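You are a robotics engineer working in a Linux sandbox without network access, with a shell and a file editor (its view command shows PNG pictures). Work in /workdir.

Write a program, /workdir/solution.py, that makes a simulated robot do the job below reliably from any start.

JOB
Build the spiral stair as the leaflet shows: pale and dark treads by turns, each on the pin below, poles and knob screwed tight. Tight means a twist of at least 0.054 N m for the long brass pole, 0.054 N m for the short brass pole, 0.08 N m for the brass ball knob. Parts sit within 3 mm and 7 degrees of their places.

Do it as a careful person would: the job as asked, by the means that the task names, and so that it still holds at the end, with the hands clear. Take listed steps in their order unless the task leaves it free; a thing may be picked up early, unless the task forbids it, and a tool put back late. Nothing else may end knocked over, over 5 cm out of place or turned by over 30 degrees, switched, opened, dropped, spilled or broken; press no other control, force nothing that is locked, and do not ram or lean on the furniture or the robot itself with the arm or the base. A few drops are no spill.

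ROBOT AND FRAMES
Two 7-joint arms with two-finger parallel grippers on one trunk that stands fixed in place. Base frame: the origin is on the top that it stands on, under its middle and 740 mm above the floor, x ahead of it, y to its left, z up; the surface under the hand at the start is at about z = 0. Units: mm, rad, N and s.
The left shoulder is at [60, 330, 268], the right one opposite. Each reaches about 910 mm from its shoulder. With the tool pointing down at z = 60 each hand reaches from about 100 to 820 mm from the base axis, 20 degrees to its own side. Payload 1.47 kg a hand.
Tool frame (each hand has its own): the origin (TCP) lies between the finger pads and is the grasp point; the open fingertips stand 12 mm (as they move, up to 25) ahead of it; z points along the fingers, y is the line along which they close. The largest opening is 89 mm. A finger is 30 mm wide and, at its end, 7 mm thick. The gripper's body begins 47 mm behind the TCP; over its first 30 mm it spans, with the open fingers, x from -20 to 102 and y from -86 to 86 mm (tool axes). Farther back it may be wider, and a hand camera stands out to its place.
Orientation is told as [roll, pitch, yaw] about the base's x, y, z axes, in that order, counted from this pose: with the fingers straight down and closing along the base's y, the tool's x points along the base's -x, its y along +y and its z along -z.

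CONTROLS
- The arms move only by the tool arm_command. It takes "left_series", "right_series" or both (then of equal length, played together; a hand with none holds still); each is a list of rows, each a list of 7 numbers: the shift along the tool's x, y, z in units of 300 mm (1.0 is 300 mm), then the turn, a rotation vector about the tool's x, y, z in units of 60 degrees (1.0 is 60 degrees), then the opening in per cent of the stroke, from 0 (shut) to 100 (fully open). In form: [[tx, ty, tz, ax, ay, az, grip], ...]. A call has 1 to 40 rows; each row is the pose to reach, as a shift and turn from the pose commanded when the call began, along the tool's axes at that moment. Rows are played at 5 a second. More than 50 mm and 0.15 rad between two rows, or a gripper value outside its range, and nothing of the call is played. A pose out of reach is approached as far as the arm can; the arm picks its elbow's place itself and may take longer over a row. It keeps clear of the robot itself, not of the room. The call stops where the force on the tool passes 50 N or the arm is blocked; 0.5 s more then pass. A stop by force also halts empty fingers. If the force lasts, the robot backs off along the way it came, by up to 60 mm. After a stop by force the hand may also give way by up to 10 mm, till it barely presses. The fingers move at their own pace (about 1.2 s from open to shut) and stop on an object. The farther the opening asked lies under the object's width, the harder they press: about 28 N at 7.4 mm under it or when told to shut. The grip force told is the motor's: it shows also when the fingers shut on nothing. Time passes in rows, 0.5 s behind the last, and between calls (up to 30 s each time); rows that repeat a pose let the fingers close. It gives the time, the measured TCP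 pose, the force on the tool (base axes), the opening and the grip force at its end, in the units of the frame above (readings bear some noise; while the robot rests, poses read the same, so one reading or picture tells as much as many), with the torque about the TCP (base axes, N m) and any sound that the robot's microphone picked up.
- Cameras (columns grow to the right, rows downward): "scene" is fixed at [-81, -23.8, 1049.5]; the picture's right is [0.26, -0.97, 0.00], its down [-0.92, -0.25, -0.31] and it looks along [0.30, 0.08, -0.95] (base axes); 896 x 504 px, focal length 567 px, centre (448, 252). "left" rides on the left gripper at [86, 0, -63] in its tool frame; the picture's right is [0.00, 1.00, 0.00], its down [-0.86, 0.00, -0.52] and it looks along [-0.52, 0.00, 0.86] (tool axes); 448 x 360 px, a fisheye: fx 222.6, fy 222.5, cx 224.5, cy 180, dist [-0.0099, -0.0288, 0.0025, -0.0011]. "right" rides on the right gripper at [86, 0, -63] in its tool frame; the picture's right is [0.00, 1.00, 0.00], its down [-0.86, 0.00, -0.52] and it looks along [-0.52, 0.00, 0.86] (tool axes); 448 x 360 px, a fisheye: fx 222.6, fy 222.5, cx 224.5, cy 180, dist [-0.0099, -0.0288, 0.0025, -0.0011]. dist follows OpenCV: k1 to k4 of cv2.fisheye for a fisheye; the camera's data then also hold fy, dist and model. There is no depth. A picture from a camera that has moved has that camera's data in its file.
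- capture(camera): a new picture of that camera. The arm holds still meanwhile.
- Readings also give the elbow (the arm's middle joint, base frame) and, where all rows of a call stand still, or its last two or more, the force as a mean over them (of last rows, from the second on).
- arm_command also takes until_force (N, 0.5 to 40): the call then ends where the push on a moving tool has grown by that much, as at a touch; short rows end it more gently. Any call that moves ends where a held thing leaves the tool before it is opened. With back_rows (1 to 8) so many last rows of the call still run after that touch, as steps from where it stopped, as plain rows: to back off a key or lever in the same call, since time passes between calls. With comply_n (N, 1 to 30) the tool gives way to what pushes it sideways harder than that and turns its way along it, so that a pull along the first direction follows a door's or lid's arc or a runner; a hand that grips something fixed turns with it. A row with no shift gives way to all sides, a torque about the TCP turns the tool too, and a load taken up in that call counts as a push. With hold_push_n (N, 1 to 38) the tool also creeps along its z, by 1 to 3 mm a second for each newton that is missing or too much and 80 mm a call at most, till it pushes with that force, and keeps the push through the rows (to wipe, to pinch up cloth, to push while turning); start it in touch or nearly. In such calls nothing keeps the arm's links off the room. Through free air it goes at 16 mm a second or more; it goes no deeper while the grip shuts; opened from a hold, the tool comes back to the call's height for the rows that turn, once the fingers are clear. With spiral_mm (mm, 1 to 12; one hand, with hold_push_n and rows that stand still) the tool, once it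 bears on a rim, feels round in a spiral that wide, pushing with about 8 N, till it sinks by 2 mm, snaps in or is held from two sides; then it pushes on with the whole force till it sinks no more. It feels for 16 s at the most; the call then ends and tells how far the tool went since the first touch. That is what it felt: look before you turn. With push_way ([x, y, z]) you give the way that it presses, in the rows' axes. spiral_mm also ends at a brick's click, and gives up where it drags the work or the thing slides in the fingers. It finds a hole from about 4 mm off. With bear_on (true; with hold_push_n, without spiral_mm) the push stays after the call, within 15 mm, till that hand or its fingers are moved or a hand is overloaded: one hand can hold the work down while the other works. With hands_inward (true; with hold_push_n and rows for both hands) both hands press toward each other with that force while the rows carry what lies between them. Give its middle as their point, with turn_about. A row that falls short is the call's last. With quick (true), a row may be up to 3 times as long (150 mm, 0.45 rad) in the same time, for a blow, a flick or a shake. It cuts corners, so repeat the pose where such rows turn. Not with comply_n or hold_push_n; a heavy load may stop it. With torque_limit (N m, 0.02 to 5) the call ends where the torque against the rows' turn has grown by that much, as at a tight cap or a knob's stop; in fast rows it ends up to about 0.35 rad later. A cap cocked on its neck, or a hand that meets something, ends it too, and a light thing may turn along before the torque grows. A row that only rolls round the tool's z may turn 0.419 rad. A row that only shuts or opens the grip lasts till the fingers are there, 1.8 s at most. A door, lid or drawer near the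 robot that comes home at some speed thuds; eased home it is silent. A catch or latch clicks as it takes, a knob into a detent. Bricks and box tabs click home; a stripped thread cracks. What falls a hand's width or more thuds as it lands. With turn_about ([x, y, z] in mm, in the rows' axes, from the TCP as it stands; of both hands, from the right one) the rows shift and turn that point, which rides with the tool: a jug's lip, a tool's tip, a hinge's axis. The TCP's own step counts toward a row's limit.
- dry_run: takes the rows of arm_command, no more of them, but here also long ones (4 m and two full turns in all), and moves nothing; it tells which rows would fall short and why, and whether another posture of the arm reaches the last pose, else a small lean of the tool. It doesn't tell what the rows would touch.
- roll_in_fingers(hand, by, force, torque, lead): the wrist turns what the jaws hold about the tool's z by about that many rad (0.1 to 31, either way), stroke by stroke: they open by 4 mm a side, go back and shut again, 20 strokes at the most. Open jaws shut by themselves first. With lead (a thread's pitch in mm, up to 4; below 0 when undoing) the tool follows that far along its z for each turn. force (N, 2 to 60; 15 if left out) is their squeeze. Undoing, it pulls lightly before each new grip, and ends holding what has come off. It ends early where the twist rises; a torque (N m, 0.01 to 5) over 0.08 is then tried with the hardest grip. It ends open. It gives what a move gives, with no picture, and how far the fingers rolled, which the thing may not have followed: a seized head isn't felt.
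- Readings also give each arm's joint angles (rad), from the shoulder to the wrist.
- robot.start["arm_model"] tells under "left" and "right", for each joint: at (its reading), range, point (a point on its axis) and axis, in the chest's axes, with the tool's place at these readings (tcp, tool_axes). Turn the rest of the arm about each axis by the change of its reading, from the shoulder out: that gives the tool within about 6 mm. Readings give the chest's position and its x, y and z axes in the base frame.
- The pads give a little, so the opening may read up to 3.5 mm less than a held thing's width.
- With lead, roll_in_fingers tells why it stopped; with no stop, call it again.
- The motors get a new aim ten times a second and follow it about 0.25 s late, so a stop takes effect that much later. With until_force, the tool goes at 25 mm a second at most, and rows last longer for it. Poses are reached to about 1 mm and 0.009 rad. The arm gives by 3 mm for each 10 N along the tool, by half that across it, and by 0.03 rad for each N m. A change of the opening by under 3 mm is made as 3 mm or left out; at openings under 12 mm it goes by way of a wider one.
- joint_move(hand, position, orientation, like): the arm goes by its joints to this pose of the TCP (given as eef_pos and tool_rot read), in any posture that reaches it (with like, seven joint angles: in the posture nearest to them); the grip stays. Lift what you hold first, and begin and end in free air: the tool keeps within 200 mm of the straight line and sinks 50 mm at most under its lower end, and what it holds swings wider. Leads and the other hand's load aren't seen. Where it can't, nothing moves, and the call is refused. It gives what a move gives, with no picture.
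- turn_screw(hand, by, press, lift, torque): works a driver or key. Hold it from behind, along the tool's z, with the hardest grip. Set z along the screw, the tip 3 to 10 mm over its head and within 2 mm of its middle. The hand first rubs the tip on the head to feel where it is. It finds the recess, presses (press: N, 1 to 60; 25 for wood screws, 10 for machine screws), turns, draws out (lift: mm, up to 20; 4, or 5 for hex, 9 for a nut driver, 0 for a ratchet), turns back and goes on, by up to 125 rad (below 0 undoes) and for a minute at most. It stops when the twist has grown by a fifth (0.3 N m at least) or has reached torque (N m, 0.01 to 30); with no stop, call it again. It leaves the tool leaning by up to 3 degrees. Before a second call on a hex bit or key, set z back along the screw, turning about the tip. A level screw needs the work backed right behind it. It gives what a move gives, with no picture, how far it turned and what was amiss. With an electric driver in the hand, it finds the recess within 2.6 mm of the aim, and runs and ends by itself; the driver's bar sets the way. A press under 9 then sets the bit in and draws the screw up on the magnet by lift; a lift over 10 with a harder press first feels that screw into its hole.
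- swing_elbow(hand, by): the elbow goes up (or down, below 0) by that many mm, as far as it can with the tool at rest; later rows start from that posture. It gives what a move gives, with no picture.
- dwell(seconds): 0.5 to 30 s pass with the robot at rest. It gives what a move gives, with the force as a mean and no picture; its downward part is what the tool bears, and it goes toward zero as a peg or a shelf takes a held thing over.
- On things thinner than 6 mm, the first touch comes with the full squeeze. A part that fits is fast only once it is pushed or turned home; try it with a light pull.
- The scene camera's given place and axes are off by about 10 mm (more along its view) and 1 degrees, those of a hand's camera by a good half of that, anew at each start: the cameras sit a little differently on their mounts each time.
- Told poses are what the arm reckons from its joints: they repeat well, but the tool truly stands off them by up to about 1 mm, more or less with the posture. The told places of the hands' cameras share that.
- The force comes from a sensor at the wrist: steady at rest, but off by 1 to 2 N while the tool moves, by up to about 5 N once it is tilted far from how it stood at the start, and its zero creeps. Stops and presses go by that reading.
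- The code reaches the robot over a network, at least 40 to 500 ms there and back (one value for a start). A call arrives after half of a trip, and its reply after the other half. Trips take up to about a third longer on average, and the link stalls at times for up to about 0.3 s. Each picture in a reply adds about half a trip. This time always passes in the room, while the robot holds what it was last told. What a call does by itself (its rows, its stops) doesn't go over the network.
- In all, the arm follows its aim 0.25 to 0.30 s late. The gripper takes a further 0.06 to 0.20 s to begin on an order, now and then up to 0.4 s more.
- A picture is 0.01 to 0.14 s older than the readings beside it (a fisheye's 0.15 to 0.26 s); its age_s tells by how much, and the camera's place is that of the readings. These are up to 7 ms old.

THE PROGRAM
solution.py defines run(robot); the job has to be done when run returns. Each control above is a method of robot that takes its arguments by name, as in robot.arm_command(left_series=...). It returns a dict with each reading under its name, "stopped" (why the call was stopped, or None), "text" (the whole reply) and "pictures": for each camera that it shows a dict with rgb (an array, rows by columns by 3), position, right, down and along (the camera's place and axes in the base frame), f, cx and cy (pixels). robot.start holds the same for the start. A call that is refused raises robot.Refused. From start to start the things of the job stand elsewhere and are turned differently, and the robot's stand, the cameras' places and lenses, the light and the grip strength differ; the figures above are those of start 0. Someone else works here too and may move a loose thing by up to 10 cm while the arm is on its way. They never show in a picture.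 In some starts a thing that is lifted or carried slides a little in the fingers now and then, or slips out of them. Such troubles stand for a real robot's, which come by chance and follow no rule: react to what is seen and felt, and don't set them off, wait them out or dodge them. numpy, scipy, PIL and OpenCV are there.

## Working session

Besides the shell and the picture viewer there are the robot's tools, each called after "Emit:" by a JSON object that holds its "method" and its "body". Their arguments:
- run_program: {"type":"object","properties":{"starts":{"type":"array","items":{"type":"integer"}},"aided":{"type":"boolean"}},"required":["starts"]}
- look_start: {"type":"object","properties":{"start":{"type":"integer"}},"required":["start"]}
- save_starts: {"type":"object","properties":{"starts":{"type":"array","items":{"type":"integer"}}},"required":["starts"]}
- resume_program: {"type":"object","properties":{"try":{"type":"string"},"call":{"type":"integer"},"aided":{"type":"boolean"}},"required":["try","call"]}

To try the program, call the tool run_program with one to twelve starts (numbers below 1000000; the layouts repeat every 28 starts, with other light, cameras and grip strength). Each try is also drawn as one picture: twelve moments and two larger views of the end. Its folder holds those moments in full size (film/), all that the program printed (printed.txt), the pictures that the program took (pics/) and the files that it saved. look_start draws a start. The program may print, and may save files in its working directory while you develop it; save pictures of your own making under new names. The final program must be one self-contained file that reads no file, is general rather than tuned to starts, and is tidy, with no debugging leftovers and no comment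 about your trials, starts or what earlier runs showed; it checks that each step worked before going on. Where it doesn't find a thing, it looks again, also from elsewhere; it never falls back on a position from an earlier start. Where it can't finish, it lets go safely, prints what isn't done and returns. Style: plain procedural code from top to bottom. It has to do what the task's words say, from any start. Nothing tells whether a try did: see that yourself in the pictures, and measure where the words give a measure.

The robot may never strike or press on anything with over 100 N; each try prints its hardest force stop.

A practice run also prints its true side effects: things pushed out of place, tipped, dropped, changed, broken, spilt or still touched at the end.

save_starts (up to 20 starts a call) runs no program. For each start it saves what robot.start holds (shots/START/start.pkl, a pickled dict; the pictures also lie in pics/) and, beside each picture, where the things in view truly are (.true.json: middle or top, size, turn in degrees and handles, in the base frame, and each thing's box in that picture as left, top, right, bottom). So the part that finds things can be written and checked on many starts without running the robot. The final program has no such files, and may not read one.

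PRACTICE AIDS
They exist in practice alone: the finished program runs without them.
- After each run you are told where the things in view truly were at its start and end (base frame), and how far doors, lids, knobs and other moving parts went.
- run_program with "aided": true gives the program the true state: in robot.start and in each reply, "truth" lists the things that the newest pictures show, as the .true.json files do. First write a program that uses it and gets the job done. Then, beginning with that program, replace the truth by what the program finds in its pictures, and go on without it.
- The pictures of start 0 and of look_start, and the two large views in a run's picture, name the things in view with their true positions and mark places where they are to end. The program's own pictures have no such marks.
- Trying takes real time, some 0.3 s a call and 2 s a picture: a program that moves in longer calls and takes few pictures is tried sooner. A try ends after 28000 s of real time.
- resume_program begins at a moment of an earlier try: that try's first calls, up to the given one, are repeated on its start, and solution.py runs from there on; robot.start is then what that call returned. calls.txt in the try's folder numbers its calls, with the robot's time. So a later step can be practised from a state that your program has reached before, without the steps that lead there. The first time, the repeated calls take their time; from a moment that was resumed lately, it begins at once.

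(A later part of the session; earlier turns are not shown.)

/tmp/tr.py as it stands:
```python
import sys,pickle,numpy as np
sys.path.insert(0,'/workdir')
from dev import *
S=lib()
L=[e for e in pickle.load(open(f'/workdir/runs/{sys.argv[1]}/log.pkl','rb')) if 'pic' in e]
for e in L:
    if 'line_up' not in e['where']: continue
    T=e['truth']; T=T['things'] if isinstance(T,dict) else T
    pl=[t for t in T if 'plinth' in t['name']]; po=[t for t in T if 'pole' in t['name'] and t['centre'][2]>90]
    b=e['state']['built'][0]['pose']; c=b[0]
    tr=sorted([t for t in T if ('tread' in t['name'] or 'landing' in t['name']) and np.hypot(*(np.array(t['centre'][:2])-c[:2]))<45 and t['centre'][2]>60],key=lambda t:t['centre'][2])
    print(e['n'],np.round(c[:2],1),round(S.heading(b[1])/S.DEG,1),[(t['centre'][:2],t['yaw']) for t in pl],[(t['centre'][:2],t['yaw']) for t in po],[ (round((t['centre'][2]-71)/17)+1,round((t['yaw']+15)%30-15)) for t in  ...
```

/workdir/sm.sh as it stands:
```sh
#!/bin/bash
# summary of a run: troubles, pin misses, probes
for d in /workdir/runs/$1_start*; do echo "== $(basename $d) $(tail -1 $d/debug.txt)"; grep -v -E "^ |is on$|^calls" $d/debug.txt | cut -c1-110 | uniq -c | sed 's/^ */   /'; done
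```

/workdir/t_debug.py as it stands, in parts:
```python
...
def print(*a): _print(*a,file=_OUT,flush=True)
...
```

```bash
cd /workdir && ls runs/039_start127 runs/039_start127/film | head -40; cat start0/pics/000_scene.true.json 2>/dev/null | head -c 1200; echo; cat tr.py; python - <<'EOF'
import pickle,sys
sys.path.insert(0,'/workdir')
L=pickle.load(open('/workdir/runs/039_start127/log.pkl','rb'))
e=[e for e in L if e.get('truth')][-1]
for t in e['truth']: print(t)
EOF
```

```text
runs/039_start127:
calls.txt
debug.txt
film
film.png
log.pkl
pics
printed.txt
solution.py

runs/039_start127/film:
00_0s.png
01_36s.png
02_85s.png
03_212s.png
04_313s.png
05_434s.png
06_664s.png
07_910s.png
08_1124s.png
09_1319s.png
10_1634s.png
11_1872s.png

import sys,pickle,numpy as np
run=sys.argv[1]; lo,hi=int(sys.argv[2]),int(sys.argv[3])
L=pickle.load(open(f'runs/{run}/log.pkl','rb'))
for e in L:
    if e.get('truth') and lo<=e['n']<=hi and e['where'][-2] in ('line_up','mount'):
        T=e['truth']
        px,py=e['state']['built'][0]['pose'][0][:2]
        out=[]
        for t in T:
            m=t['centre']
            if np.hypot(m[0]-px,m[1]-py)<50 and 'pole' not in t['name']: out.append((m[2],f"{t['name'][:4]}{[int(v) for v in m]}y{t['yaw']:.0f}t{t['tilt']}"))
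        print(e['n'],e['where'][-2],' '.join(o[1] for o in sorted(out)))
{'name': 'pale maple tread', 'centre': [324.0, 54.0, 240.0], 'size': [80.0, 55.0, 65.0], 'yaw': 61.0, 'tilt': 2, 'foot_top_z': [206.0, 274.0]}
{'name': 'dark walnut tread', 'centre': [340.0, -7.0, 155.0], 'size': [80.0, 55.0, 65.0], 'yaw': -88.0, 'tilt': 1, 'foot_top_z': [122.0, 189.0]}
{'name': 'pale maple tread', 'centre': [352.0, 5.0, 172.0], 'size': [80.0, 55.0, 65.0], 'yaw': -58.0, 'tilt': 1, 'foot_top_z': [139.0, 206.0]}
{'name': 'dark walnut tread', 'centre': [340.0, 49.0, 223.0], 'size': [80.0, 55.0, 65.0], 'yaw': 31.0, 'tilt': 2, 'foot_top_z': [189.0, 257.0]}
{'name': 'pale maple tread', 'centre': [296.0, 5.0, 105.0], 'size': [80.0, 55.0, 65.0], 'yaw': -179.0, 'tilt': 1, 'foot_top_z': [72.0, 138.0]}
{'name': 'dark walnut tread', 'centre': [292.0, 21.0, 88.0], 'size': [80.0, 55.0, 65.0], 'yaw': 151.0, 'tilt': 1, 'foot_top_z': [55.0, 121.0]}
{'name': 'pale maple tread', 'centre': [352.0, 37.0, 206.0], 'size': [80.0, 55.0, 65.0], 'yaw': 1.0, 'tilt': 2, 'foot_top_z': [173.0, 240.0]}
{'name': 'dark walnut tread', 'centre': [308.0, -7.0, 122.0], 'size': [80.0, 55.0, 65.0], 'yaw': -148.0, 'tilt': 1, 'foot_top_z': [88.0, 155.0]}
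{'name': 'pale maple tread', 'centre': [325.0, -11.0, 138.0], 'size': [80.0, 55.0, 65.0], 'yaw': -118.0, 'tilt': 1, 'foot_top_z': [105.0, 172.0]}
{'name': 'dark walnut tread', 'centre': [356.0, 21.0, 189.0], 'size': [80.0, 55.0, 65.0], 'yaw': -29.0, 'tilt': 1, 'foot_top_z': [156.0, 223.0]}
{'name': 'pale maple tread', 'centre': [296.0, 37.0, 71.0], 'size': [80.0, 55.0, 65.0], 'yaw': 121.0, 'tilt': 0, 'foot_top_z': [39.0, 104.0]}
{'name': 'railed landing', 'centre': [294.0, 49.0, 260.0], 'size': [80.0, 79.0, 71.0], 'yaw': 91.0, 'tilt': 3, 'foot_top_z': [222.0, 298.0]}
{'name': 'long brass pole', 'centre': [324.0, 21.0, 103.0], 'size': [12.0, 12.0, 128.0], 'yaw': 96.0, 'tilt': 0, 'foot_top_z': [39.0, 167.0]}
{'name': 'short brass pole', 'centre': [324.0, 21.0, 206.0], 'size': [12.0, 12.0, 95.0], 'yaw': 95.0, 'tilt': 0, 'foot_top_z': [158.0, 254.0]}
{'name': 'brass ball knob', 'centre': [344.0, 32.0, 279.0], 'size': [24.0, 24.0, 31.0], 'yaw': 90.0, 'tilt': 0, 'foot_top_z': [263.0, 294.0]}
{'name': 'yellow duster', 'centre': [384.0, -495.0, 16.0], 'corners': [[303.0, -494.0, 21.0], [432.0, -586.0, 6.0], [520.0, -530.0, 1.0], [324.0, -447.0, 17.0]], 'top_z': 49.0, 'own_corners': [[398.0, -522.0, 1.0], [309.0, -489.0, 1.0], [392.0, -546.0, 21.0], [520.0, -530.0, 1.0]], 'lies_open': 0.28}
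```

Emit:
{"method": "run_program", "body": {"starts": [133,134,135,136,137,138,139,140,141,142,143,144], "aided": true}}

```text
start 133: the program ran to its end; ended at 1584 s after 596 calls; force stops 0; side effects: none; picture: runs/040_start133/film.png
truly, at the start (base frame, mm): pale maple tread middle [244.0, -341.0, 42.0], turned 80.0 degrees; dark walnut tread middle [179.0, 22.0, 39.0], turned -7.0 degrees; pale maple tread middle [361.0, -222.0, 42.0], turned -15.0 degrees; dark walnut tread middle [466.0, 178.0, 42.0], turned -15.0 degrees; pale maple tread middle [466.0, 78.0, 42.0], turned -15.0 degrees; dark walnut tread middle [179.0, -204.0, 39.0], turned 112.0 degrees; pale maple tread middle [256.0, 178.0, 42.0], turned -15.0 degrees; dark walnut tread middle [361.0, -322.0, 42.0], turned -15.0 degrees; pale maple tread middle [474.0, -108.0, 42.0], turned -10.0 degrees; dark walnut tread middle [361.0, 178.0, 42.0], turned -15.0 degrees; pale maple tread middle [361.0, 78.0, 42.0], turned -15.0 degrees; railed landing middle [509.0, -391.0, 45.0], turned -114.0 degrees; long brass pole middle [438.0, 265.0, 74.0], turned 90.0 degrees; short brass pole middle [382.0, 265.0, 58.0], turned 90.0 degrees; brass ball knob middle [258.0, 264.0, 21.0], turned 66.0 degrees; stair leaflet middle [639.0, -70.0, 133.0], turned -88.0 degrees
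truly, at the end (base frame, mm): pale maple tread middle [353.0, -64.0, 206.0], turned 1.0 degrees; dark walnut tread middle [309.0, -107.0, 122.0], turned -150.0 degrees; pale maple tread middle [297.0, -95.0, 105.0], turned 180.0 degrees; dark walnut tread middle [341.0, -51.0, 223.0], turned 31.0 degrees; pale maple tread middle [325.0, -111.0, 139.0], turned -120.0 degrees; dark walnut tread middle [293.0, -79.0, 88.0], turned 149.0 degrees; pale maple tread middle [353.0, -95.0, 172.0], turned -59.0 degrees; dark walnut tread middle [341.0, -107.0, 156.0], turned -90.0 degrees; pale maple tread middle [325.0, -47.0, 240.0], turned 61.0 degrees; dark walnut tread middle [357.0, -80.0, 189.0], turned -30.0 degrees; pale maple tread middle [297.0, -63.0, 71.0], turned 119.0 degrees; railed landing middle [296.0, -51.0, 259.0], turned 91.0 degrees; short brass pole middle [325.0, -79.0, 206.0], turned 91.0 degrees; brass ball knob middle [325.0, -79.0, 261.0], turned -166.0 degrees; teal t-shirt middle [303.0, 445.0, 34.0], its own corners (two of the hem, then the upper outer ends) [[372.0, 445.0, 2.0], [316.0, 445.0, 1.0], [275.0, 539.0, 1.0], [362.0, 363.0, 5.0]], the middle of its top edge [212.0, 450.0, 2.0], 21% lying open; yellow duster middle [384.0, -595.0, 16.0], its own corners [[398.0, -622.0, 1.0], [309.0, -589.0, 1.0], [392.0, -646.0, 21.0], [520.0, -630.0, 1.0]], 28% lying open
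END calls 596 real 1716 left 0

start 134: the program ran to its end; ended at 1722 s after 688 calls; force stops 0; side effects: none; picture: runs/040_start134/film.png
truly, at the start (base frame, mm): pale maple tread middle [256.0, -322.0, 42.0], turned -15.0 degrees; dark walnut tread middle [256.0, 78.0, 42.0], turned -15.0 degrees; pale maple tread middle [361.0, -222.0, 42.0], turned -15.0 degrees; dark walnut tread middle [472.0, 191.0, 42.0], turned 84.0 degrees; pale maple tread middle [466.0, 78.0, 42.0], turned -15.0 degrees; dark walnut tread middle [179.0, -222.0, 39.0], turned -78.0 degrees; pale maple tread middle [256.0, 178.0, 42.0], turned -15.0 degrees; dark walnut tread middle [406.0, -325.0, 42.0], turned -102.0 degrees; pale maple tread middle [469.0, -147.0, 42.0], turned -41.0 degrees; dark walnut tread middle [389.0, 174.0, 42.0], turned -103.0 degrees; pale maple tread middle [361.0, 78.0, 42.0], turned -15.0 degrees; railed landing middle [281.0, -423.0, 45.0], turned -169.0 degrees; long brass pole middle [438.0, 265.0, 74.0], turned 90.0 degrees; short brass pole middle [382.0, 265.0, 58.0], turned 90.0 degrees; brass ball knob middle [273.0, 246.0, 21.0], turned 147.0 degrees; slate plinth middle [325.0, -80.0, 29.0], turned -90.0 degrees
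truly, at the end (base frame, mm): pale maple tread middle [325.0, -43.0, 240.0], turned 61.0 degrees; dark walnut tread middle [293.0, -74.0, 88.0], turned 149.0 degrees; pale maple tread middle [353.0, -60.0, 206.0], turned 1.0 degrees; dark walnut tread middle [357.0, -75.0, 189.0], turned -29.0 degrees; pale maple tread middle [325.0, -107.0, 139.0], turned -119.0 degrees; dark walnut tread middle [341.0, -103.0, 156.0], turned -89.0 degrees; pale maple tread middle [353.0, -91.0, 172.0], turned -59.0 degrees; dark walnut tread middle [309.0, -103.0, 122.0], turned -150.0 degrees; pale maple tread middle [298.0, -59.0, 71.0], turned 118.0 degrees; dark walnut tread middle [341.0, -47.0, 223.0], turned 31.0 degrees; pale maple tread middle [297.0, -91.0, 105.0], turned 180.0 degrees; railed landing middle [296.0, -47.0, 259.0], turned 91.0 degrees; short brass pole middle [325.0, -75.0, 206.0], turned 90.0 degrees; brass ball knob middle [325.0, -75.0, 261.0], turned -170.0 degrees; teal t-shirt middle [304.0, 445.0, 34.0], its own corners (two of the hem, then the upper outer ends) [[373.0, 445.0, 2.0], [316.0, 445.0, 1.0], [275.0, 539.0, 1.0], [363.0, 363.0, 5.0]], the middle of its top edge [213.0, 450.0, 2.0], 21% lying open; yellow duster middle [384.0, -595.0, 16.0], its own corners [[398.0, -623.0, 1.0], [309.0, -589.0, 1.0], [391.0, -646.0, 21.0], [520.0, -630.0, 1.0]], 28% lying open
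END calls 688 real 1882 left 0

start 135: the program ran to its end; ended at 1536 s after 676 calls; force stops 0; side effects: none; picture: runs/040_start135/film.png
truly, at the start (base frame, mm): pale maple tread middle [234.0, -343.0, 42.0], turned 30.0 degrees; dark walnut tread middle [262.0, 61.0, 42.0], turned 179.0 degrees; pale maple tread middle [362.0, -233.0, 42.0], turned -172.0 degrees; dark walnut tread middle [505.0, 207.0, 42.0], turned 163.0 degrees; pale maple tread middle [466.0, 78.0, 42.0], turned -15.0 degrees; dark walnut tread middle [163.0, -226.0, 36.0], turned 42.0 degrees; pale maple tread middle [256.0, 178.0, 42.0], turned -15.0 degrees; dark walnut tread middle [361.0, -322.0, 42.0], turned -15.0 degrees; pale maple tread middle [493.0, -198.0, 42.0], turned 87.0 degrees; dark walnut tread middle [361.0, 178.0, 42.0], turned -15.0 degrees; pale maple tread middle [361.0, 78.0, 42.0], turned -15.0 degrees; railed landing middle [511.0, -405.0, 45.0], turned -162.0 degrees; long brass pole middle [438.0, 265.0, 74.0], turned 90.0 degrees; short brass pole middle [382.0, 265.0, 58.0], turned 90.0 degrees; brass ball knob middle [301.0, 315.0, 21.0], turned -11.0 degrees; stair leaflet middle [635.0, -71.0, 133.0], turned -90.0 degrees
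truly, at the end (base frame, mm): pale maple tread middle [353.0, -63.0, 206.0], turned 1.0 degrees; dark walnut tread middle [293.0, -79.0, 88.0], turned 150.0 degrees; pale maple tread middle [297.0, -63.0, 71.0], turned 120.0 degrees; dark walnut tread middle [309.0, -107.0, 122.0], turned -149.0 degrees; pale maple tread middle [325.0, -47.0, 240.0], turned 61.0 degrees; dark walnut tread middle [357.0, -79.0, 189.0], turned -29.0 degrees; pale maple tread middle [325.0, -111.0, 139.0], turned -119.0 degrees; dark walnut tread middle [341.0, -51.0, 223.0], turned 31.0 degrees; pale maple tread middle [353.0, -95.0, 172.0], turned -59.0 degrees; dark walnut tread middle [341.0, -107.0, 156.0], turned -89.0 degrees; pale maple tread middle [297.0, -95.0, 105.0], turned -180.0 degrees; railed landing middle [295.0, -51.0, 259.0], turned 92.0 degrees; short brass pole middle [325.0, -79.0, 206.0], turned 90.0 degrees; brass ball knob middle [325.0, -79.0, 261.0], turned -169.0 degrees; teal t-shirt middle [303.0, 445.0, 34.0], its own corners (two of the hem, then the upper outer ends) [[372.0, 445.0, 2.0], [316.0, 445.0, 1.0], [275.0, 539.0, 1.0], [362.0, 363.0, 5.0]], the middle of its top edge [212.0, 450.0, 2.0], 21% lying open; yellow duster middle [384.0, -595.0, 16.0], its own corners [[398.0, -622.0, 1.0], [309.0, -589.0, 1.0], [392.0, -646.0, 21.0], [520.0, -630.0, 1.0]], 28% lying open
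END calls 676 real 1764 left 0

start 136: the program ran to its end; ended at 1499 s after 616 calls; force stops 0; side effects: none; picture: runs/040_start136/film.png
truly, at the start (base frame, mm): pale maple tread middle [223.0, -296.0, 42.0], turned 7.0 degrees; dark walnut tread middle [250.0, 112.0, 42.0], turned 82.0 degrees; pale maple tread middle [361.0, -172.0, 42.0], turned -15.0 degrees; dark walnut tread middle [475.0, 188.0, 42.0], turned -160.0 degrees; pale maple tread middle [462.0, 49.0, 42.0], turned -116.0 degrees; dark walnut tread middle [169.0, -208.0, 32.0], turned 91.0 degrees; pale maple tread middle [256.0, 228.0, 42.0], turned -15.0 degrees; dark walnut tread middle [367.0, -293.0, 42.0], turned 110.0 degrees; pale maple tread middle [484.0, -208.0, 42.0], turned 165.0 degrees; dark walnut tread middle [361.0, 228.0, 42.0], turned -15.0 degrees; pale maple tread middle [367.0, 143.0, 42.0], turned 173.0 degrees; railed landing middle [473.0, -348.0, 45.0], turned -71.0 degrees; long brass pole middle [438.0, 315.0, 74.0], turned 90.0 degrees; short brass pole middle [382.0, 315.0, 58.0], turned 90.0 degrees; brass ball knob middle [284.0, 360.0, 21.0], turned 179.0 degrees; teal t-shirt middle [304.0, 495.0, 34.0], its own corners (two of the hem, then the upper outer ends) [[373.0, 495.0, 2.0], [316.0, 495.0, 1.0], [275.0, 589.0, 1.0], [363.0, 413.0, 5.0]], the middle of its top edge [213.0, 500.0, 2.0], 21% lying open
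truly, at the end (base frame, mm): pale maple tread middle [324.0, 3.0, 240.0], turned 62.0 degrees; dark walnut tread middle [341.0, -57.0, 156.0], turned -88.0 degrees; pale maple tread middle [297.0, -13.0, 71.0], turned 120.0 degrees; dark walnut tread middle [309.0, -57.0, 122.0], turned -149.0 degrees; pale maple tread middle [297.0, -45.0, 105.0], turned -179.0 degrees; dark walnut tread middle [340.0, -1.0, 223.0], turned 32.0 degrees; pale maple tread middle [352.0, -13.0, 206.0], turned 2.0 degrees; dark walnut tread middle [292.0, -29.0, 88.0], turned 150.0 degrees; pale maple tread middle [352.0, -45.0, 172.0], turned -58.0 degrees; dark walnut tread middle [357.0, -29.0, 189.0], turned -28.0 degrees; pale maple tread middle [325.0, -61.0, 139.0], turned -118.0 degrees; railed landing middle [295.0, -2.0, 259.0], turned 92.0 degrees; short brass pole middle [324.0, -29.0, 206.0], turned 90.0 degrees; brass ball knob middle [324.0, -29.0, 261.0], turned 169.0 degrees; teal t-shirt middle [304.0, 495.0, 34.0], its own corners (two of the hem, then the upper outer ends) [[373.0, 495.0, 2.0], [316.0, 495.0, 1.0], [275.0, 589.0, 1.0], [363.0, 413.0, 5.0]], the middle of its top edge [213.0, 500.0, 2.0], 21% lying open; yellow duster middle [384.0, -545.0, 16.0], its own corners [[398.0, -573.0, 1.0], [309.0, -539.0, 1.0], [391.0, -596.0, 21.0], [520.0, -580.0, 1.0]], 28% lying open
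END calls 616 real 1685 left 0

start 137: the program ran to its end; ended at 1501 s after 664 calls; force stops 0; side effects: none; picture: runs/040_start137/film.png
truly, at the start (base frame, mm): pale maple tread middle [256.0, -322.0, 42.0], turned -15.0 degrees; dark walnut tread middle [165.0, 25.0, 34.0], turned 76.0 degrees; pale maple tread middle [361.0, -222.0, 42.0], turned -15.0 degrees; dark walnut tread middle [472.0, 153.0, 42.0], turned 7.0 degrees; pale maple tread middle [480.0, -4.0, 42.0], turned -50.0 degrees; dark walnut tread middle [181.0, -157.0, 39.0], turned -1.0 degrees; pale maple tread middle [256.0, 178.0, 42.0], turned -15.0 degrees; dark walnut tread middle [361.0, -322.0, 42.0], turned -15.0 degrees; pale maple tread middle [469.0, -194.0, 42.0], turned 50.0 degrees; dark walnut tread middle [361.0, 178.0, 42.0], turned -15.0 degrees; pale maple tread middle [361.0, 78.0, 42.0], turned -15.0 degrees; railed landing middle [412.0, -429.0, 45.0], turned -148.0 degrees; long brass pole middle [438.0, 265.0, 74.0], turned 90.0 degrees; short brass pole middle [382.0, 265.0, 58.0], turned 90.0 degrees; brass ball knob middle [290.0, 265.0, 26.0], turned 90.0 degrees; slate plinth middle [325.0, -80.0, 29.0], turned -90.0 degrees
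truly, at the end (base frame, mm): pale maple tread middle [324.0, -47.0, 240.0], turned 63.0 degrees; dark walnut tread middle [310.0, -108.0, 122.0], turned -148.0 degrees; pale maple tread middle [298.0, -96.0, 105.0], turned -179.0 degrees; dark walnut tread middle [293.0, -80.0, 88.0], turned 150.0 degrees; pale maple tread middle [326.0, -112.0, 139.0], turned -118.0 degrees; dark walnut tread middle [342.0, -107.0, 156.0], turned -88.0 degrees; pale maple tread middle [353.0, -63.0, 206.0], turned 2.0 degrees; dark walnut tread middle [340.0, -51.0, 223.0], turned 33.0 degrees; pale maple tread middle [353.0, -95.0, 172.0], turned -58.0 degrees; dark walnut tread middle [357.0, -79.0, 189.0], turned -28.0 degrees; railed landing middle [295.0, -53.0, 259.0], turned 93.0 degrees; short brass pole middle [325.0, -80.0, 206.0], turned 82.0 degrees; brass ball knob middle [325.0, -80.0, 261.0], turned 90.0 degrees; teal t-shirt middle [304.0, 445.0, 34.0], its own corners (two of the hem, then the upper outer ends) [[373.0, 445.0, 2.0], [316.0, 445.0, 1.0], [275.0, 539.0, 1.0], [363.0, 363.0, 5.0]], the middle of its top edge [213.0, 450.0, 2.0], 21% lying open; yellow duster middle [384.0, -595.0, 16.0], its own corners [[398.0, -623.0, 1.0], [309.0, -589.0, 1.0], [391.0, -646.0, 21.0], [520.0, -630.0, 1.0]], 28% lying open
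END calls 664 real 1686 left 0

start 138: the program ran to its end; ended at 1778 s after 765 calls; force stops 0; side effects: none; picture: runs/040_start138/film.png
truly, at the start (base frame, mm): pale maple tread middle [191.0, -286.0, 41.0], turned -110.0 degrees; dark walnut tread middle [256.0, 128.0, 42.0], turned -15.0 degrees; pale maple tread middle [361.0, -172.0, 42.0], turned -15.0 degrees; dark walnut tread middle [508.0, 253.0, 42.0], turned -111.0 degrees; pale maple tread middle [482.0, 85.0, 42.0], turned 16.0 degrees; dark walnut tread middle [157.0, -109.0, 32.0], turned -1.0 degrees; pale maple tread middle [256.0, 228.0, 42.0], turned -15.0 degrees; dark walnut tread middle [355.0, -279.0, 42.0], turned -55.0 degrees; pale maple tread middle [475.0, -136.0, 42.0], turned 163.0 degrees; dark walnut tread middle [355.0, 219.0, 42.0], turned -87.0 degrees; pale maple tread middle [361.0, 128.0, 42.0], turned -15.0 degrees; railed landing middle [354.0, -382.0, 45.0], turned -179.0 degrees; long brass pole middle [438.0, 315.0, 74.0], turned 90.0 degrees; short brass pole middle [382.0, 315.0, 58.0], turned 90.0 degrees; brass ball knob middle [320.0, 340.0, 21.0], turned -169.0 degrees; stair leaflet middle [639.0, -30.0, 133.0], turned -90.0 degrees
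truly, at the end (base frame, mm): pale maple tread middle [352.0, -12.0, 206.0], turned 2.0 degrees; dark walnut tread middle [293.0, -29.0, 88.0], turned 151.0 degrees; pale maple tread middle [297.0, -13.0, 71.0], turned 120.0 degrees; dark walnut tread middle [342.0, -56.0, 156.0], turned -88.0 degrees; pale maple tread middle [326.0, -61.0, 139.0], turned -118.0 degrees; dark walnut tread middle [340.0, -1.0, 223.0], turned 32.0 degrees; pale maple tread middle [324.0, 3.0, 240.0], turned 63.0 degrees; dark walnut tread middle [309.0, -57.0, 122.0], turned -148.0 degrees; pale maple tread middle [353.0, -45.0, 172.0], turned -58.0 degrees; dark walnut tread middle [357.0, -29.0, 189.0], turned -28.0 degrees; pale maple tread middle [297.0, -45.0, 105.0], turned -179.0 degrees; railed landing middle [295.0, -2.0, 259.0], turned 93.0 degrees; short brass pole middle [325.0, -29.0, 206.0], turned 85.0 degrees; brass ball knob middle [325.0, -29.0, 261.0], turned -169.0 degrees; teal t-shirt middle [304.0, 495.0, 34.0], its own corners (two of the hem, then the upper outer ends) [[373.0, 495.0, 2.0], [316.0, 495.0, 1.0], [275.0, 589.0, 1.0], [363.0, 413.0, 5.0]], the middle of its top edge [213.0, 500.0, 2.0], 21% lying open; yellow duster middle [384.0, -545.0, 16.0], its own corners [[398.0, -573.0, 1.0], [309.0, -539.0, 1.0], [391.0, -596.0, 21.0], [520.0, -580.0, 1.0]], 28% lying open
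END calls 765 real 1759 left 0

start 139: the program ran to its end; ended at 1992 s after 876 calls; force stops 0; side effects: none; picture: runs/040_start139/film.png
truly, at the start (base frame, mm): pale maple tread middle [157.0, -232.0, 37.0], turned 154.0 degrees; dark walnut tread middle [168.0, 116.0, 32.0], turned 92.0 degrees; pale maple tread middle [361.0, -122.0, 42.0], turned -15.0 degrees; dark walnut tread middle [464.0, 280.0, 42.0], turned -81.0 degrees; pale maple tread middle [476.0, 135.0, 42.0], turned -53.0 degrees; dark walnut tread middle [185.0, -129.0, 39.0], turned -91.0 degrees; pale maple tread middle [256.0, 278.0, 42.0], turned -15.0 degrees; dark walnut tread middle [288.0, -235.0, 42.0], turned 20.0 degrees; pale maple tread middle [466.0, -46.0, 42.0], turned -73.0 degrees; dark walnut tread middle [361.0, 278.0, 42.0], turned -15.0 degrees; pale maple tread middle [332.0, 170.0, 42.0], turned 45.0 degrees; railed landing middle [479.0, -246.0, 45.0], turned 167.0 degrees; long brass pole middle [438.0, 365.0, 74.0], turned 90.0 degrees; short brass pole middle [382.0, 365.0, 58.0], turned 90.0 degrees; brass ball knob middle [264.0, 357.0, 21.0], turned -154.0 degrees; stair leaflet middle [639.0, 20.0, 133.0], turned -90.0 degrees
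truly, at the end (base frame, mm): pale maple tread middle [324.0, -11.0, 139.0], turned -119.0 degrees; dark walnut tread middle [308.0, -7.0, 122.0], turned -149.0 degrees; pale maple tread middle [297.0, 37.0, 71.0], turned 120.0 degrees; dark walnut tread middle [356.0, 21.0, 189.0], turned -29.0 degrees; pale maple tread middle [296.0, 5.0, 105.0], turned -180.0 degrees; dark walnut tread middle [292.0, 21.0, 88.0], turned 150.0 degrees; pale maple tread middle [324.0, 53.0, 240.0], turned 61.0 degrees; dark walnut tread middle [340.0, 49.0, 223.0], turned 31.0 degrees; pale maple tread middle [352.0, 37.0, 206.0], turned 1.0 degrees; dark walnut tread middle [340.0, -7.0, 156.0], turned -89.0 degrees; pale maple tread middle [352.0, 5.0, 172.0], turned -59.0 degrees; railed landing middle [295.0, 49.0, 259.0], turned 91.0 degrees; short brass pole middle [324.0, 21.0, 206.0], turned 83.0 degrees; brass ball knob middle [324.0, 21.0, 261.0], turned 163.0 degrees; teal t-shirt middle [304.0, 545.0, 34.0], its own corners (two of the hem, then the upper outer ends) [[373.0, 545.0, 2.0], [316.0, 545.0, 1.0], [275.0, 639.0, 1.0], [363.0, 463.0, 5.0]], the middle of its top edge [213.0, 550.0, 2.0], 21% lying open; yellow duster middle [384.0, -495.0, 16.0], its own corners [[398.0, -523.0, 1.0], [309.0, -489.0, 1.0], [391.0, -546.0, 21.0], [520.0, -530.0, 1.0]], 28% lying open
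END calls 876 real 2001 left 0

start 140: the program ran to its end; ended at 1603 s after 654 calls; force stops 0; side effects: none; picture: runs/040_start140/film.png
truly, at the start (base frame, mm): pale maple tread middle [206.0, -242.0, 42.0], turned 114.0 degrees; dark walnut tread middle [172.0, 109.0, 32.0], turned -132.0 degrees; pale maple tread middle [361.0, -122.0, 42.0], turned -15.0 degrees; dark walnut tread middle [458.0, 249.0, 42.0], turned -130.0 degrees; pale maple tread middle [459.0, 125.0, 42.0], turned -74.0 degrees; dark walnut tread middle [171.0, -36.0, 34.0], turned 62.0 degrees; pale maple tread middle [256.0, 278.0, 42.0], turned -15.0 degrees; dark walnut tread middle [338.0, -240.0, 42.0], turned -6.0 degrees; pale maple tread middle [466.0, -122.0, 42.0], turned -15.0 degrees; dark walnut tread middle [345.0, 296.0, 42.0], turned 88.0 degrees; pale maple tread middle [351.0, 180.0, 42.0], turned -152.0 degrees; railed landing middle [471.0, -233.0, 45.0], turned -143.0 degrees; long brass pole middle [438.0, 365.0, 74.0], turned 90.0 degrees; short brass pole middle [382.0, 365.0, 58.0], turned 90.0 degrees; brass ball knob middle [308.0, 386.0, 21.0], turned -79.0 degrees; slate plinth middle [325.0, 20.0, 29.0], turned -90.0 degrees
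truly, at the end (base frame, mm): pale maple tread middle [297.0, 5.0, 105.0], turned -179.0 degrees; dark walnut tread middle [356.0, 22.0, 189.0], turned -28.0 degrees; pale maple tread middle [352.0, 6.0, 172.0], turned -58.0 degrees; dark walnut tread middle [309.0, -6.0, 122.0], turned -148.0 degrees; pale maple tread middle [352.0, 38.0, 206.0], turned 2.0 degrees; dark walnut tread middle [341.0, -6.0, 156.0], turned -88.0 degrees; pale maple tread middle [324.0, 54.0, 240.0], turned 62.0 degrees; dark walnut tread middle [340.0, 50.0, 223.0], turned 32.0 degrees; pale maple tread middle [297.0, 38.0, 71.0], turned 120.0 degrees; dark walnut tread middle [293.0, 21.0, 88.0], turned 150.0 degrees; pale maple tread middle [325.0, -10.0, 139.0], turned -118.0 degrees; railed landing middle [295.0, 49.0, 259.0], turned 93.0 degrees; short brass pole middle [324.0, 21.0, 206.0], turned 85.0 degrees; brass ball knob middle [324.0, 21.0, 261.0], turned 168.0 degrees; teal t-shirt middle [303.0, 545.0, 34.0], its own corners (two of the hem, then the upper outer ends) [[372.0, 545.0, 2.0], [316.0, 545.0, 1.0], [275.0, 639.0, 1.0], [362.0, 463.0, 5.0]], the middle of its top edge [212.0, 550.0, 2.0], 21% lying open; yellow duster middle [384.0, -495.0, 16.0], its own corners [[398.0, -522.0, 1.0], [309.0, -489.0, 1.0], [392.0, -546.0, 21.0], [520.0, -530.0, 1.0]], 28% lying open
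END calls 654 real 1790 left 0

start 141: the program ran to its end; ended at 2453 s after 1209 calls; force stops 0; side effects: none; picture: runs/040_start141/film.png
truly, at the start (base frame, mm): pale maple tread middle [256.0, -372.0, 42.0], turned -15.0 degrees; dark walnut tread middle [256.0, 28.0, 42.0], turned -15.0 degrees; pale maple tread middle [361.0, -272.0, 42.0], turned -15.0 degrees; dark walnut tread middle [506.0, 182.0, 42.0], turned 158.0 degrees; pale maple tread middle [470.0, -31.0, 42.0], turned 101.0 degrees; dark walnut tread middle [173.0, -218.0, 35.0], turned 60.0 degrees; pale maple tread middle [256.0, 128.0, 42.0], turned -15.0 degrees; dark walnut tread middle [361.0, -372.0, 42.0], turned -15.0 degrees; pale maple tread middle [472.0, -181.0, 42.0], turned -73.0 degrees; dark walnut tread middle [361.0, 128.0, 42.0], turned -15.0 degrees; pale maple tread middle [361.0, 28.0, 42.0], turned -15.0 degrees; railed landing middle [492.0, -449.0, 45.0], turned -73.0 degrees; long brass pole middle [438.0, 215.0, 74.0], turned 90.0 degrees; short brass pole middle [382.0, 215.0, 58.0], turned 90.0 degrees; brass ball knob middle [316.0, 234.0, 21.0], turned 175.0 degrees; slate plinth middle [325.0, -130.0, 29.0], turned -90.0 degrees
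truly, at the end (base frame, mm): pale maple tread middle [324.0, -96.0, 240.0], turned 61.0 degrees; dark walnut tread middle [292.0, -129.0, 88.0], turned 150.0 degrees; pale maple tread middle [352.0, -113.0, 206.0], turned 2.0 degrees; dark walnut tread middle [309.0, -157.0, 122.0], turned -148.0 degrees; pale maple tread middle [297.0, -113.0, 71.0], turned 120.0 degrees; dark walnut tread middle [357.0, -129.0, 189.0], turned -28.0 degrees; pale maple tread middle [325.0, -161.0, 139.0], turned -118.0 degrees; dark walnut tread middle [340.0, -101.0, 223.0], turned 31.0 degrees; pale maple tread middle [353.0, -145.0, 172.0], turned -58.0 degrees; dark walnut tread middle [341.0, -157.0, 155.0], turned -88.0 degrees; pale maple tread middle [297.0, -145.0, 105.0], turned -179.0 degrees; railed landing middle [295.0, -101.0, 259.0], turned 92.0 degrees; short brass pole middle [324.0, -129.0, 206.0], turned 91.0 degrees; brass ball knob middle [305.0, -103.0, 242.0], turned -126.0 degrees; teal t-shirt middle [303.0, 395.0, 34.0], its own corners (two of the hem, then the upper outer ends) [[372.0, 395.0, 2.0], [316.0, 395.0, 1.0], [275.0, 489.0, 1.0], [362.0, 313.0, 5.0]], the middle of its top edge [212.0, 400.0, 2.0], 21% lying open; yellow duster middle [384.0, -645.0, 16.0], its own corners [[398.0, -672.0, 1.0], [309.0, -639.0, 1.0], [392.0, -696.0, 21.0], [520.0, -680.0, 1.0]], 28% lying open
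END calls 1209 real 2511 left 1

start 142: the program ran to its end; ended at 1360 s after 579 calls; force stops 0; side effects: none; picture: runs/040_start142/film.png
truly, at the start (base frame, mm): pale maple tread middle [236.0, -352.0, 42.0], turned 117.0 degrees; dark walnut tread middle [256.0, 78.0, 42.0], turned -15.0 degrees; pale maple tread middle [361.0, -222.0, 42.0], turned -15.0 degrees; dark walnut tread middle [506.0, 217.0, 42.0], turned -178.0 degrees; pale maple tread middle [469.0, 24.0, 42.0], turned -134.0 degrees; dark walnut tread middle [181.0, -225.0, 40.0], turned -144.0 degrees; pale maple tread middle [256.0, 178.0, 42.0], turned -15.0 degrees; dark walnut tread middle [361.0, -322.0, 42.0], turned -15.0 degrees; pale maple tread middle [466.0, -222.0, 42.0], turned -15.0 degrees; dark walnut tread middle [361.0, 178.0, 42.0], turned -15.0 degrees; pale maple tread middle [361.0, 78.0, 42.0], turned -15.0 degrees; railed landing middle [474.0, -323.0, 45.0], turned -35.0 degrees; long brass pole middle [438.0, 265.0, 74.0], turned 90.0 degrees; short brass pole middle [382.0, 265.0, 58.0], turned 90.0 degrees; brass ball knob middle [303.0, 249.0, 21.0], turned -103.0 degrees; slate plinth middle [325.0, -80.0, 29.0], turned -90.0 degrees
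truly, at the end (base frame, mm): pale maple tread middle [325.0, -47.0, 240.0], turned 62.0 degrees; dark walnut tread middle [310.0, -107.0, 122.0], turned -148.0 degrees; pale maple tread middle [298.0, -63.0, 71.0], turned 120.0 degrees; dark walnut tread middle [342.0, -106.0, 156.0], turned -88.0 degrees; pale maple tread middle [354.0, -95.0, 172.0], turned -58.0 degrees; dark walnut tread middle [294.0, -79.0, 88.0], turned 150.0 degrees; pale maple tread middle [353.0, -63.0, 206.0], turned 2.0 degrees; dark walnut tread middle [341.0, -51.0, 223.0], turned 32.0 degrees; pale maple tread middle [298.0, -95.0, 105.0], turned -179.0 degrees; dark walnut tread middle [358.0, -79.0, 189.0], turned -28.0 degrees; pale maple tread middle [326.0, -111.0, 139.0], turned -118.0 degrees; railed landing middle [296.0, -51.0, 259.0], turned 92.0 degrees; short brass pole middle [325.0, -79.0, 206.0], turned 81.0 degrees; brass ball knob middle [325.0, -79.0, 261.0], turned 170.0 degrees; teal t-shirt middle [303.0, 445.0, 34.0], its own corners (two of the hem, then the upper outer ends) [[372.0, 445.0, 2.0], [316.0, 445.0, 1.0], [275.0, 539.0, 1.0], [362.0, 363.0, 5.0]], the middle of its top edge [212.0, 450.0, 2.0], 21% lying open; yellow duster middle [384.0, -595.0, 16.0], its own corners [[398.0, -622.0, 1.0], [309.0, -589.0, 1.0], [392.0, -646.0, 21.0], [520.0, -630.0, 1.0]], 28% lying open
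END calls 579 real 1636 left 0

start 143: the program ran to its end; ended at 1511 s after 620 calls; force stops 0; side effects: none; picture: runs/040_start143/film.png
truly, at the start (base frame, mm): pale maple tread middle [256.0, -322.0, 42.0], turned -15.0 degrees; dark walnut tread middle [256.0, 78.0, 42.0], turned -15.0 degrees; pale maple tread middle [361.0, -222.0, 42.0], turned -15.0 degrees; dark walnut tread middle [503.0, 228.0, 42.0], turned 96.0 degrees; pale maple tread middle [466.0, 78.0, 42.0], turned -15.0 degrees; dark walnut tread middle [180.0, -157.0, 39.0], turned 176.0 degrees; pale maple tread middle [256.0, 178.0, 42.0], turned -15.0 degrees; dark walnut tread middle [361.0, -322.0, 42.0], turned -15.0 degrees; pale maple tread middle [478.0, -185.0, 42.0], turned -76.0 degrees; dark walnut tread middle [364.0, 175.0, 42.0], turned -152.0 degrees; pale maple tread middle [361.0, 78.0, 42.0], turned -15.0 degrees; railed landing middle [499.0, -417.0, 45.0], turned -22.0 degrees; long brass pole middle [438.0, 265.0, 74.0], turned 90.0 degrees; short brass pole middle [382.0, 265.0, 58.0], turned 90.0 degrees; brass ball knob middle [319.0, 293.0, 21.0], turned 113.0 degrees; stair leaflet middle [639.0, -80.0, 133.0], turned -90.0 degrees
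truly, at the end (base frame, mm): pale maple tread middle [324.0, -48.0, 240.0], turned 63.0 degrees; dark walnut tread middle [309.0, -108.0, 122.0], turned -148.0 degrees; pale maple tread middle [297.0, -64.0, 71.0], turned 120.0 degrees; dark walnut tread middle [340.0, -52.0, 223.0], turned 33.0 degrees; pale maple tread middle [353.0, -95.0, 172.0], turned -58.0 degrees; dark walnut tread middle [293.0, -80.0, 88.0], turned 151.0 degrees; pale maple tread middle [352.0, -63.0, 206.0], turned 3.0 degrees; dark walnut tread middle [341.0, -107.0, 156.0], turned -88.0 degrees; pale maple tread middle [297.0, -96.0, 105.0], turned -179.0 degrees; dark walnut tread middle [357.0, -79.0, 189.0], turned -28.0 degrees; pale maple tread middle [325.0, -112.0, 139.0], turned -118.0 degrees; railed landing middle [294.0, -53.0, 259.0], turned 93.0 degrees; short brass pole middle [324.0, -80.0, 206.0], turned 91.0 degrees; brass ball knob middle [324.0, -80.0, 261.0], turned -176.0 degrees; teal t-shirt middle [304.0, 445.0, 34.0], its own corners (two of the hem, then the upper outer ends) [[373.0, 445.0, 2.0], [316.0, 445.0, 1.0], [275.0, 539.0, 1.0], [363.0, 363.0, 5.0]], the middle of its top edge [213.0, 450.0, 2.0], 21% lying open; yellow duster middle [384.0, -595.0, 16.0], its own corners [[398.0, -623.0, 1.0], [309.0, -589.0, 1.0], [391.0, -646.0, 21.0], [520.0, -630.0, 1.0]], 28% lying open
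END calls 620 real 1690 left 0

start 144: the program ran to its end; ended at 1497 s after 627 calls; force stops 0; side effects: none; picture: runs/040_start144/film.png
truly, at the start (base frame, mm): pale maple tread middle [217.0, -322.0, 42.0], turned 86.0 degrees; dark walnut tread middle [256.0, 78.0, 42.0], turned -15.0 degrees; pale maple tread middle [349.0, -217.0, 42.0], turned -100.0 degrees; dark walnut tread middle [514.0, 222.0, 42.0], turned -62.0 degrees; pale maple tread middle [461.0, 6.0, 42.0], turned 79.0 degrees; dark walnut tread middle [256.0, -222.0, 42.0], turned -15.0 degrees; pale maple tread middle [256.0, 178.0, 42.0], turned -15.0 degrees; dark walnut tread middle [361.0, -322.0, 42.0], turned -15.0 degrees; pale maple tread middle [460.0, -199.0, 42.0], turned 70.0 degrees; dark walnut tread middle [361.0, 178.0, 42.0], turned -15.0 degrees; pale maple tread middle [361.0, 78.0, 42.0], turned -15.0 degrees; railed landing middle [505.0, -376.0, 45.0], turned -52.0 degrees; long brass pole middle [438.0, 265.0, 74.0], turned 90.0 degrees; short brass pole middle [382.0, 265.0, 58.0], turned 90.0 degrees; brass ball knob middle [284.0, 309.0, 21.0], turned -155.0 degrees; slate plinth middle [325.0, -80.0, 29.0], turned -90.0 degrees
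truly, at the end (base frame, mm): pale maple tread middle [353.0, -96.0, 172.0], turned -59.0 degrees; dark walnut tread middle [293.0, -79.0, 88.0], turned 150.0 degrees; pale maple tread middle [353.0, -64.0, 206.0], turned 1.0 degrees; dark walnut tread middle [341.0, -52.0, 223.0], turned 31.0 degrees; pale maple tread middle [325.0, -47.0, 240.0], turned 61.0 degrees; dark walnut tread middle [309.0, -107.0, 122.0], turned -149.0 degrees; pale maple tread middle [325.0, -112.0, 139.0], turned -119.0 degrees; dark walnut tread middle [357.0, -80.0, 189.0], turned -29.0 degrees; pale maple tread middle [297.0, -63.0, 71.0], turned 120.0 degrees; dark walnut tread middle [341.0, -107.0, 155.0], turned -89.0 degrees; pale maple tread middle [297.0, -95.0, 105.0], turned -180.0 degrees; railed landing middle [296.0, -51.0, 259.0], turned 91.0 degrees; short brass pole middle [325.0, -80.0, 206.0], turned 86.0 degrees; brass ball knob middle [325.0, -80.0, 261.0], turned 135.0 degrees; teal t-shirt middle [304.0, 445.0, 34.0], its own corners (two of the hem, then the upper outer ends) [[373.0, 445.0, 2.0], [316.0, 445.0, 1.0], [275.0, 539.0, 1.0], [363.0, 363.0, 5.0]], the middle of its top edge [213.0, 450.0, 2.0], 21% lying open; yellow duster middle [384.0, -595.0, 16.0], its own corners [[398.0, -623.0, 1.0], [309.0, -589.0, 1.0], [391.0, -646.0, 21.0], [520.0, -630.0, 1.0]], 28% lying open
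END calls 627 real 1703 left 0
```

```bash
cd /workdir && ./sm.sh 040; awk '/landing is on/,0' runs/040_start141/debug.txt | cut -c1-240 | head -50
```

```text
== 040_start133 calls 596 real 1716 robot 1583.9
== 040_start134 calls 688 real 1882 robot 1721.4
   1 long pole: it does not go on; lining it up again
   1 tread 1: it is no longer where it was
== 040_start135 calls 676 real 1764 robot 1536.2
   1 tread 11: it is no longer where it was
== 040_start136 calls 616 real 1685 robot 1498.5
   1 tread 7: it is no longer where it was
== 040_start137 calls 664 real 1686 robot 1500.9
   1 tread 7: the tread slipped out of the fingers
== 040_start138 calls 765 real 1759 robot 1778.0
   1 tread 7: the tread slipped out of the fingers
   2 tread 9: the tread slipped out of the fingers
== 040_start139 calls 876 real 2001 robot 1992.3
   1 tread 7: it does not go on; lining it up again
   1 knob: it lies another way than it seemed
== 040_start140 calls 654 real 1790 robot 1603.0
== 040_start141 calls 1209 real 2510 robot 2453.1
   1 knob: the thread does not take; lining it up again
   1 knob: the knob is no longer in the fingers
   11 knob: no hand has room to take it
   1 Stopping: too many tries at the knob went wrong. Not done: knob.
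== 040_start142 calls 579 real 1636 robot 1359.7
== 040_start143 calls 620 real 1690 robot 1510.6
   1 tread 11: it is no longer where it was
== 040_start144 calls 627 real 1703 robot 1496.5
   1 tread 10: the tread slipped out of the fingers
landing is on
  [554] choose knob: [299.4, 234.9, 19.0] y-5.8 l81.0 0.6s left y180 l53 w24 to [286.0, 124.8, 10.0] y45.0 l0.0 > left y-0 l0 w24
  [564] pick_up [300.6, 234.6, 19.0] y-6.7 l81.0 q0.66 w23.0
  [569] see_load q0.66/0.66 d[0.0, 0.0, 0.0] r[0.0, 0.0, 0.0] w23.0
  [572] feel True off [0.0, -0.1, 5.7] F[1.1, -0.7, 0.6] w23.0
  [585] pick_up [285.2, 124.6, 10.0] y44.8 l0.3 q0.68 w23.0
  [589] see_load q0.68/0.68 d[0.0, 0.0, 0.0] r[0.0, 0.0, 0.0] w23.0
  [589] line_up stair [322.6, -128.0, 10.0] y1.6 l0.0 axis [322.3, -127.2, 244.0] tool [322.6, -127.1, 278.5] y0.3 l179.9
  [593] feel True off [1.0, -0.3, 6.1] F[4.2, -4.5, -3.4] w23.0
    594 roll_in_fingers ['time: 1230.9', 'fingers rolled: 0.524', 'strokes: 1', 'stopped: the grip shut on nothing'] [322.8, -128.0, 285.0] [331.0, -530.0, 249.7]
    595 roll_in_fingers ['time: 1233.0', 'fingers rolled: 0.0', 'strokes: 0', 'stopped: the jaws are shut, and hold nothing'] [322.8, -128.0, 285.0] [331.0, -530.0, 249.7]
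knob: the thread does not take; lining it up again
knob: the knob is no longer in the fingers
  [642] find_fallen knob at [347.0, -130.0]: none
  [642] find_fallen knob at [552.0, -142.0]: none
  [642] take_stock False 9v 28s stair [325.3, -129.1, 10.0] y2.0 l0.0 
  [669] find_fallen knob at [347.0, -130.0]: none
  [669] find_fallen knob at [552.0, -142.0]: none
  [669] find_fallen knob at [436.0, -130.0]: none
  [669] find_fallen knob at [236.0, -130.0]: none
  [669] find_fallen knob at [436.0, 60.0]: none
  [669] find_fallen knob at [236.0, 60.0]: none
  [669] find_fallen knob at [436.0, -320.0]: none
  [669] find_fallen knob at [236.0, -320.0]: none
  [669] find_fallen knob at [436.0, 250.0]: none
  [669] find_fallen knob at [236.0, 250.0]: none
  [669] find_fallen knob at [436.0, -510.0]: none
  [669] find_fallen knob at [236.0, -510.0]: none
  [669] take_stock False 15v 75s stair [325.5, -128.9, 10.0] y1.8 l0.0 
  [696] find_fallen knob at [347.0, -130.0]: none
  [696] find_fallen knob at [436.0, -130.0]: none
  [696] find_fallen knob at [236.0, -130.0]: none
  [696] find_fallen knob at [436.0, 60.0]: none
  [696] find_fallen knob at [236.0, 60.0]: none
  [696] find_fallen knob at [436.0, -320.0]: none
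  [696] find_fallen knob at [236.0, -320.0]: none
  [696] find_fallen knob at [436.0, 250.0]: [447.7, 229.0, 19.0] y-101.3 l81.0 q0.59
  [696] take_stock True 21v 55s stair [325.4, -129.0, 10.0] y1.8 l0.0 kno0.59/l81
knob: no hand has room to take it
  [722] take_stock False 6v 9s stair [325.6, -128.9, 10.0] y1.7 l0.0 
  [746] find_fallen knob at [436.0, -130.0]: none
  [746] find_fallen knob at [236.0, -130.0]: none
  [746] find_fallen knob at [436.0, 60.0]: none
  [746] find_fallen knob at [236.0, 60.0]: none
  [746] find_fallen knob at [436.0, -320.0]: none
  [746] find_fallen knob at [236.0, -320.0]: none
  [746] find_fallen knob at [436.0, 250.0]: [449.1, 229.2, 19.0] y-105.0 l81.0 q0.59
  [746] take_stock True 12v 48s stair [325.2, -128.9, 10.0] y1.8 l0.0 kno0.59/l81
knob: no hand has room to take it
  [773] take_stock False 6v 8s stair [325.8, -128.7, 10.0] y1.7 l0.0 
```

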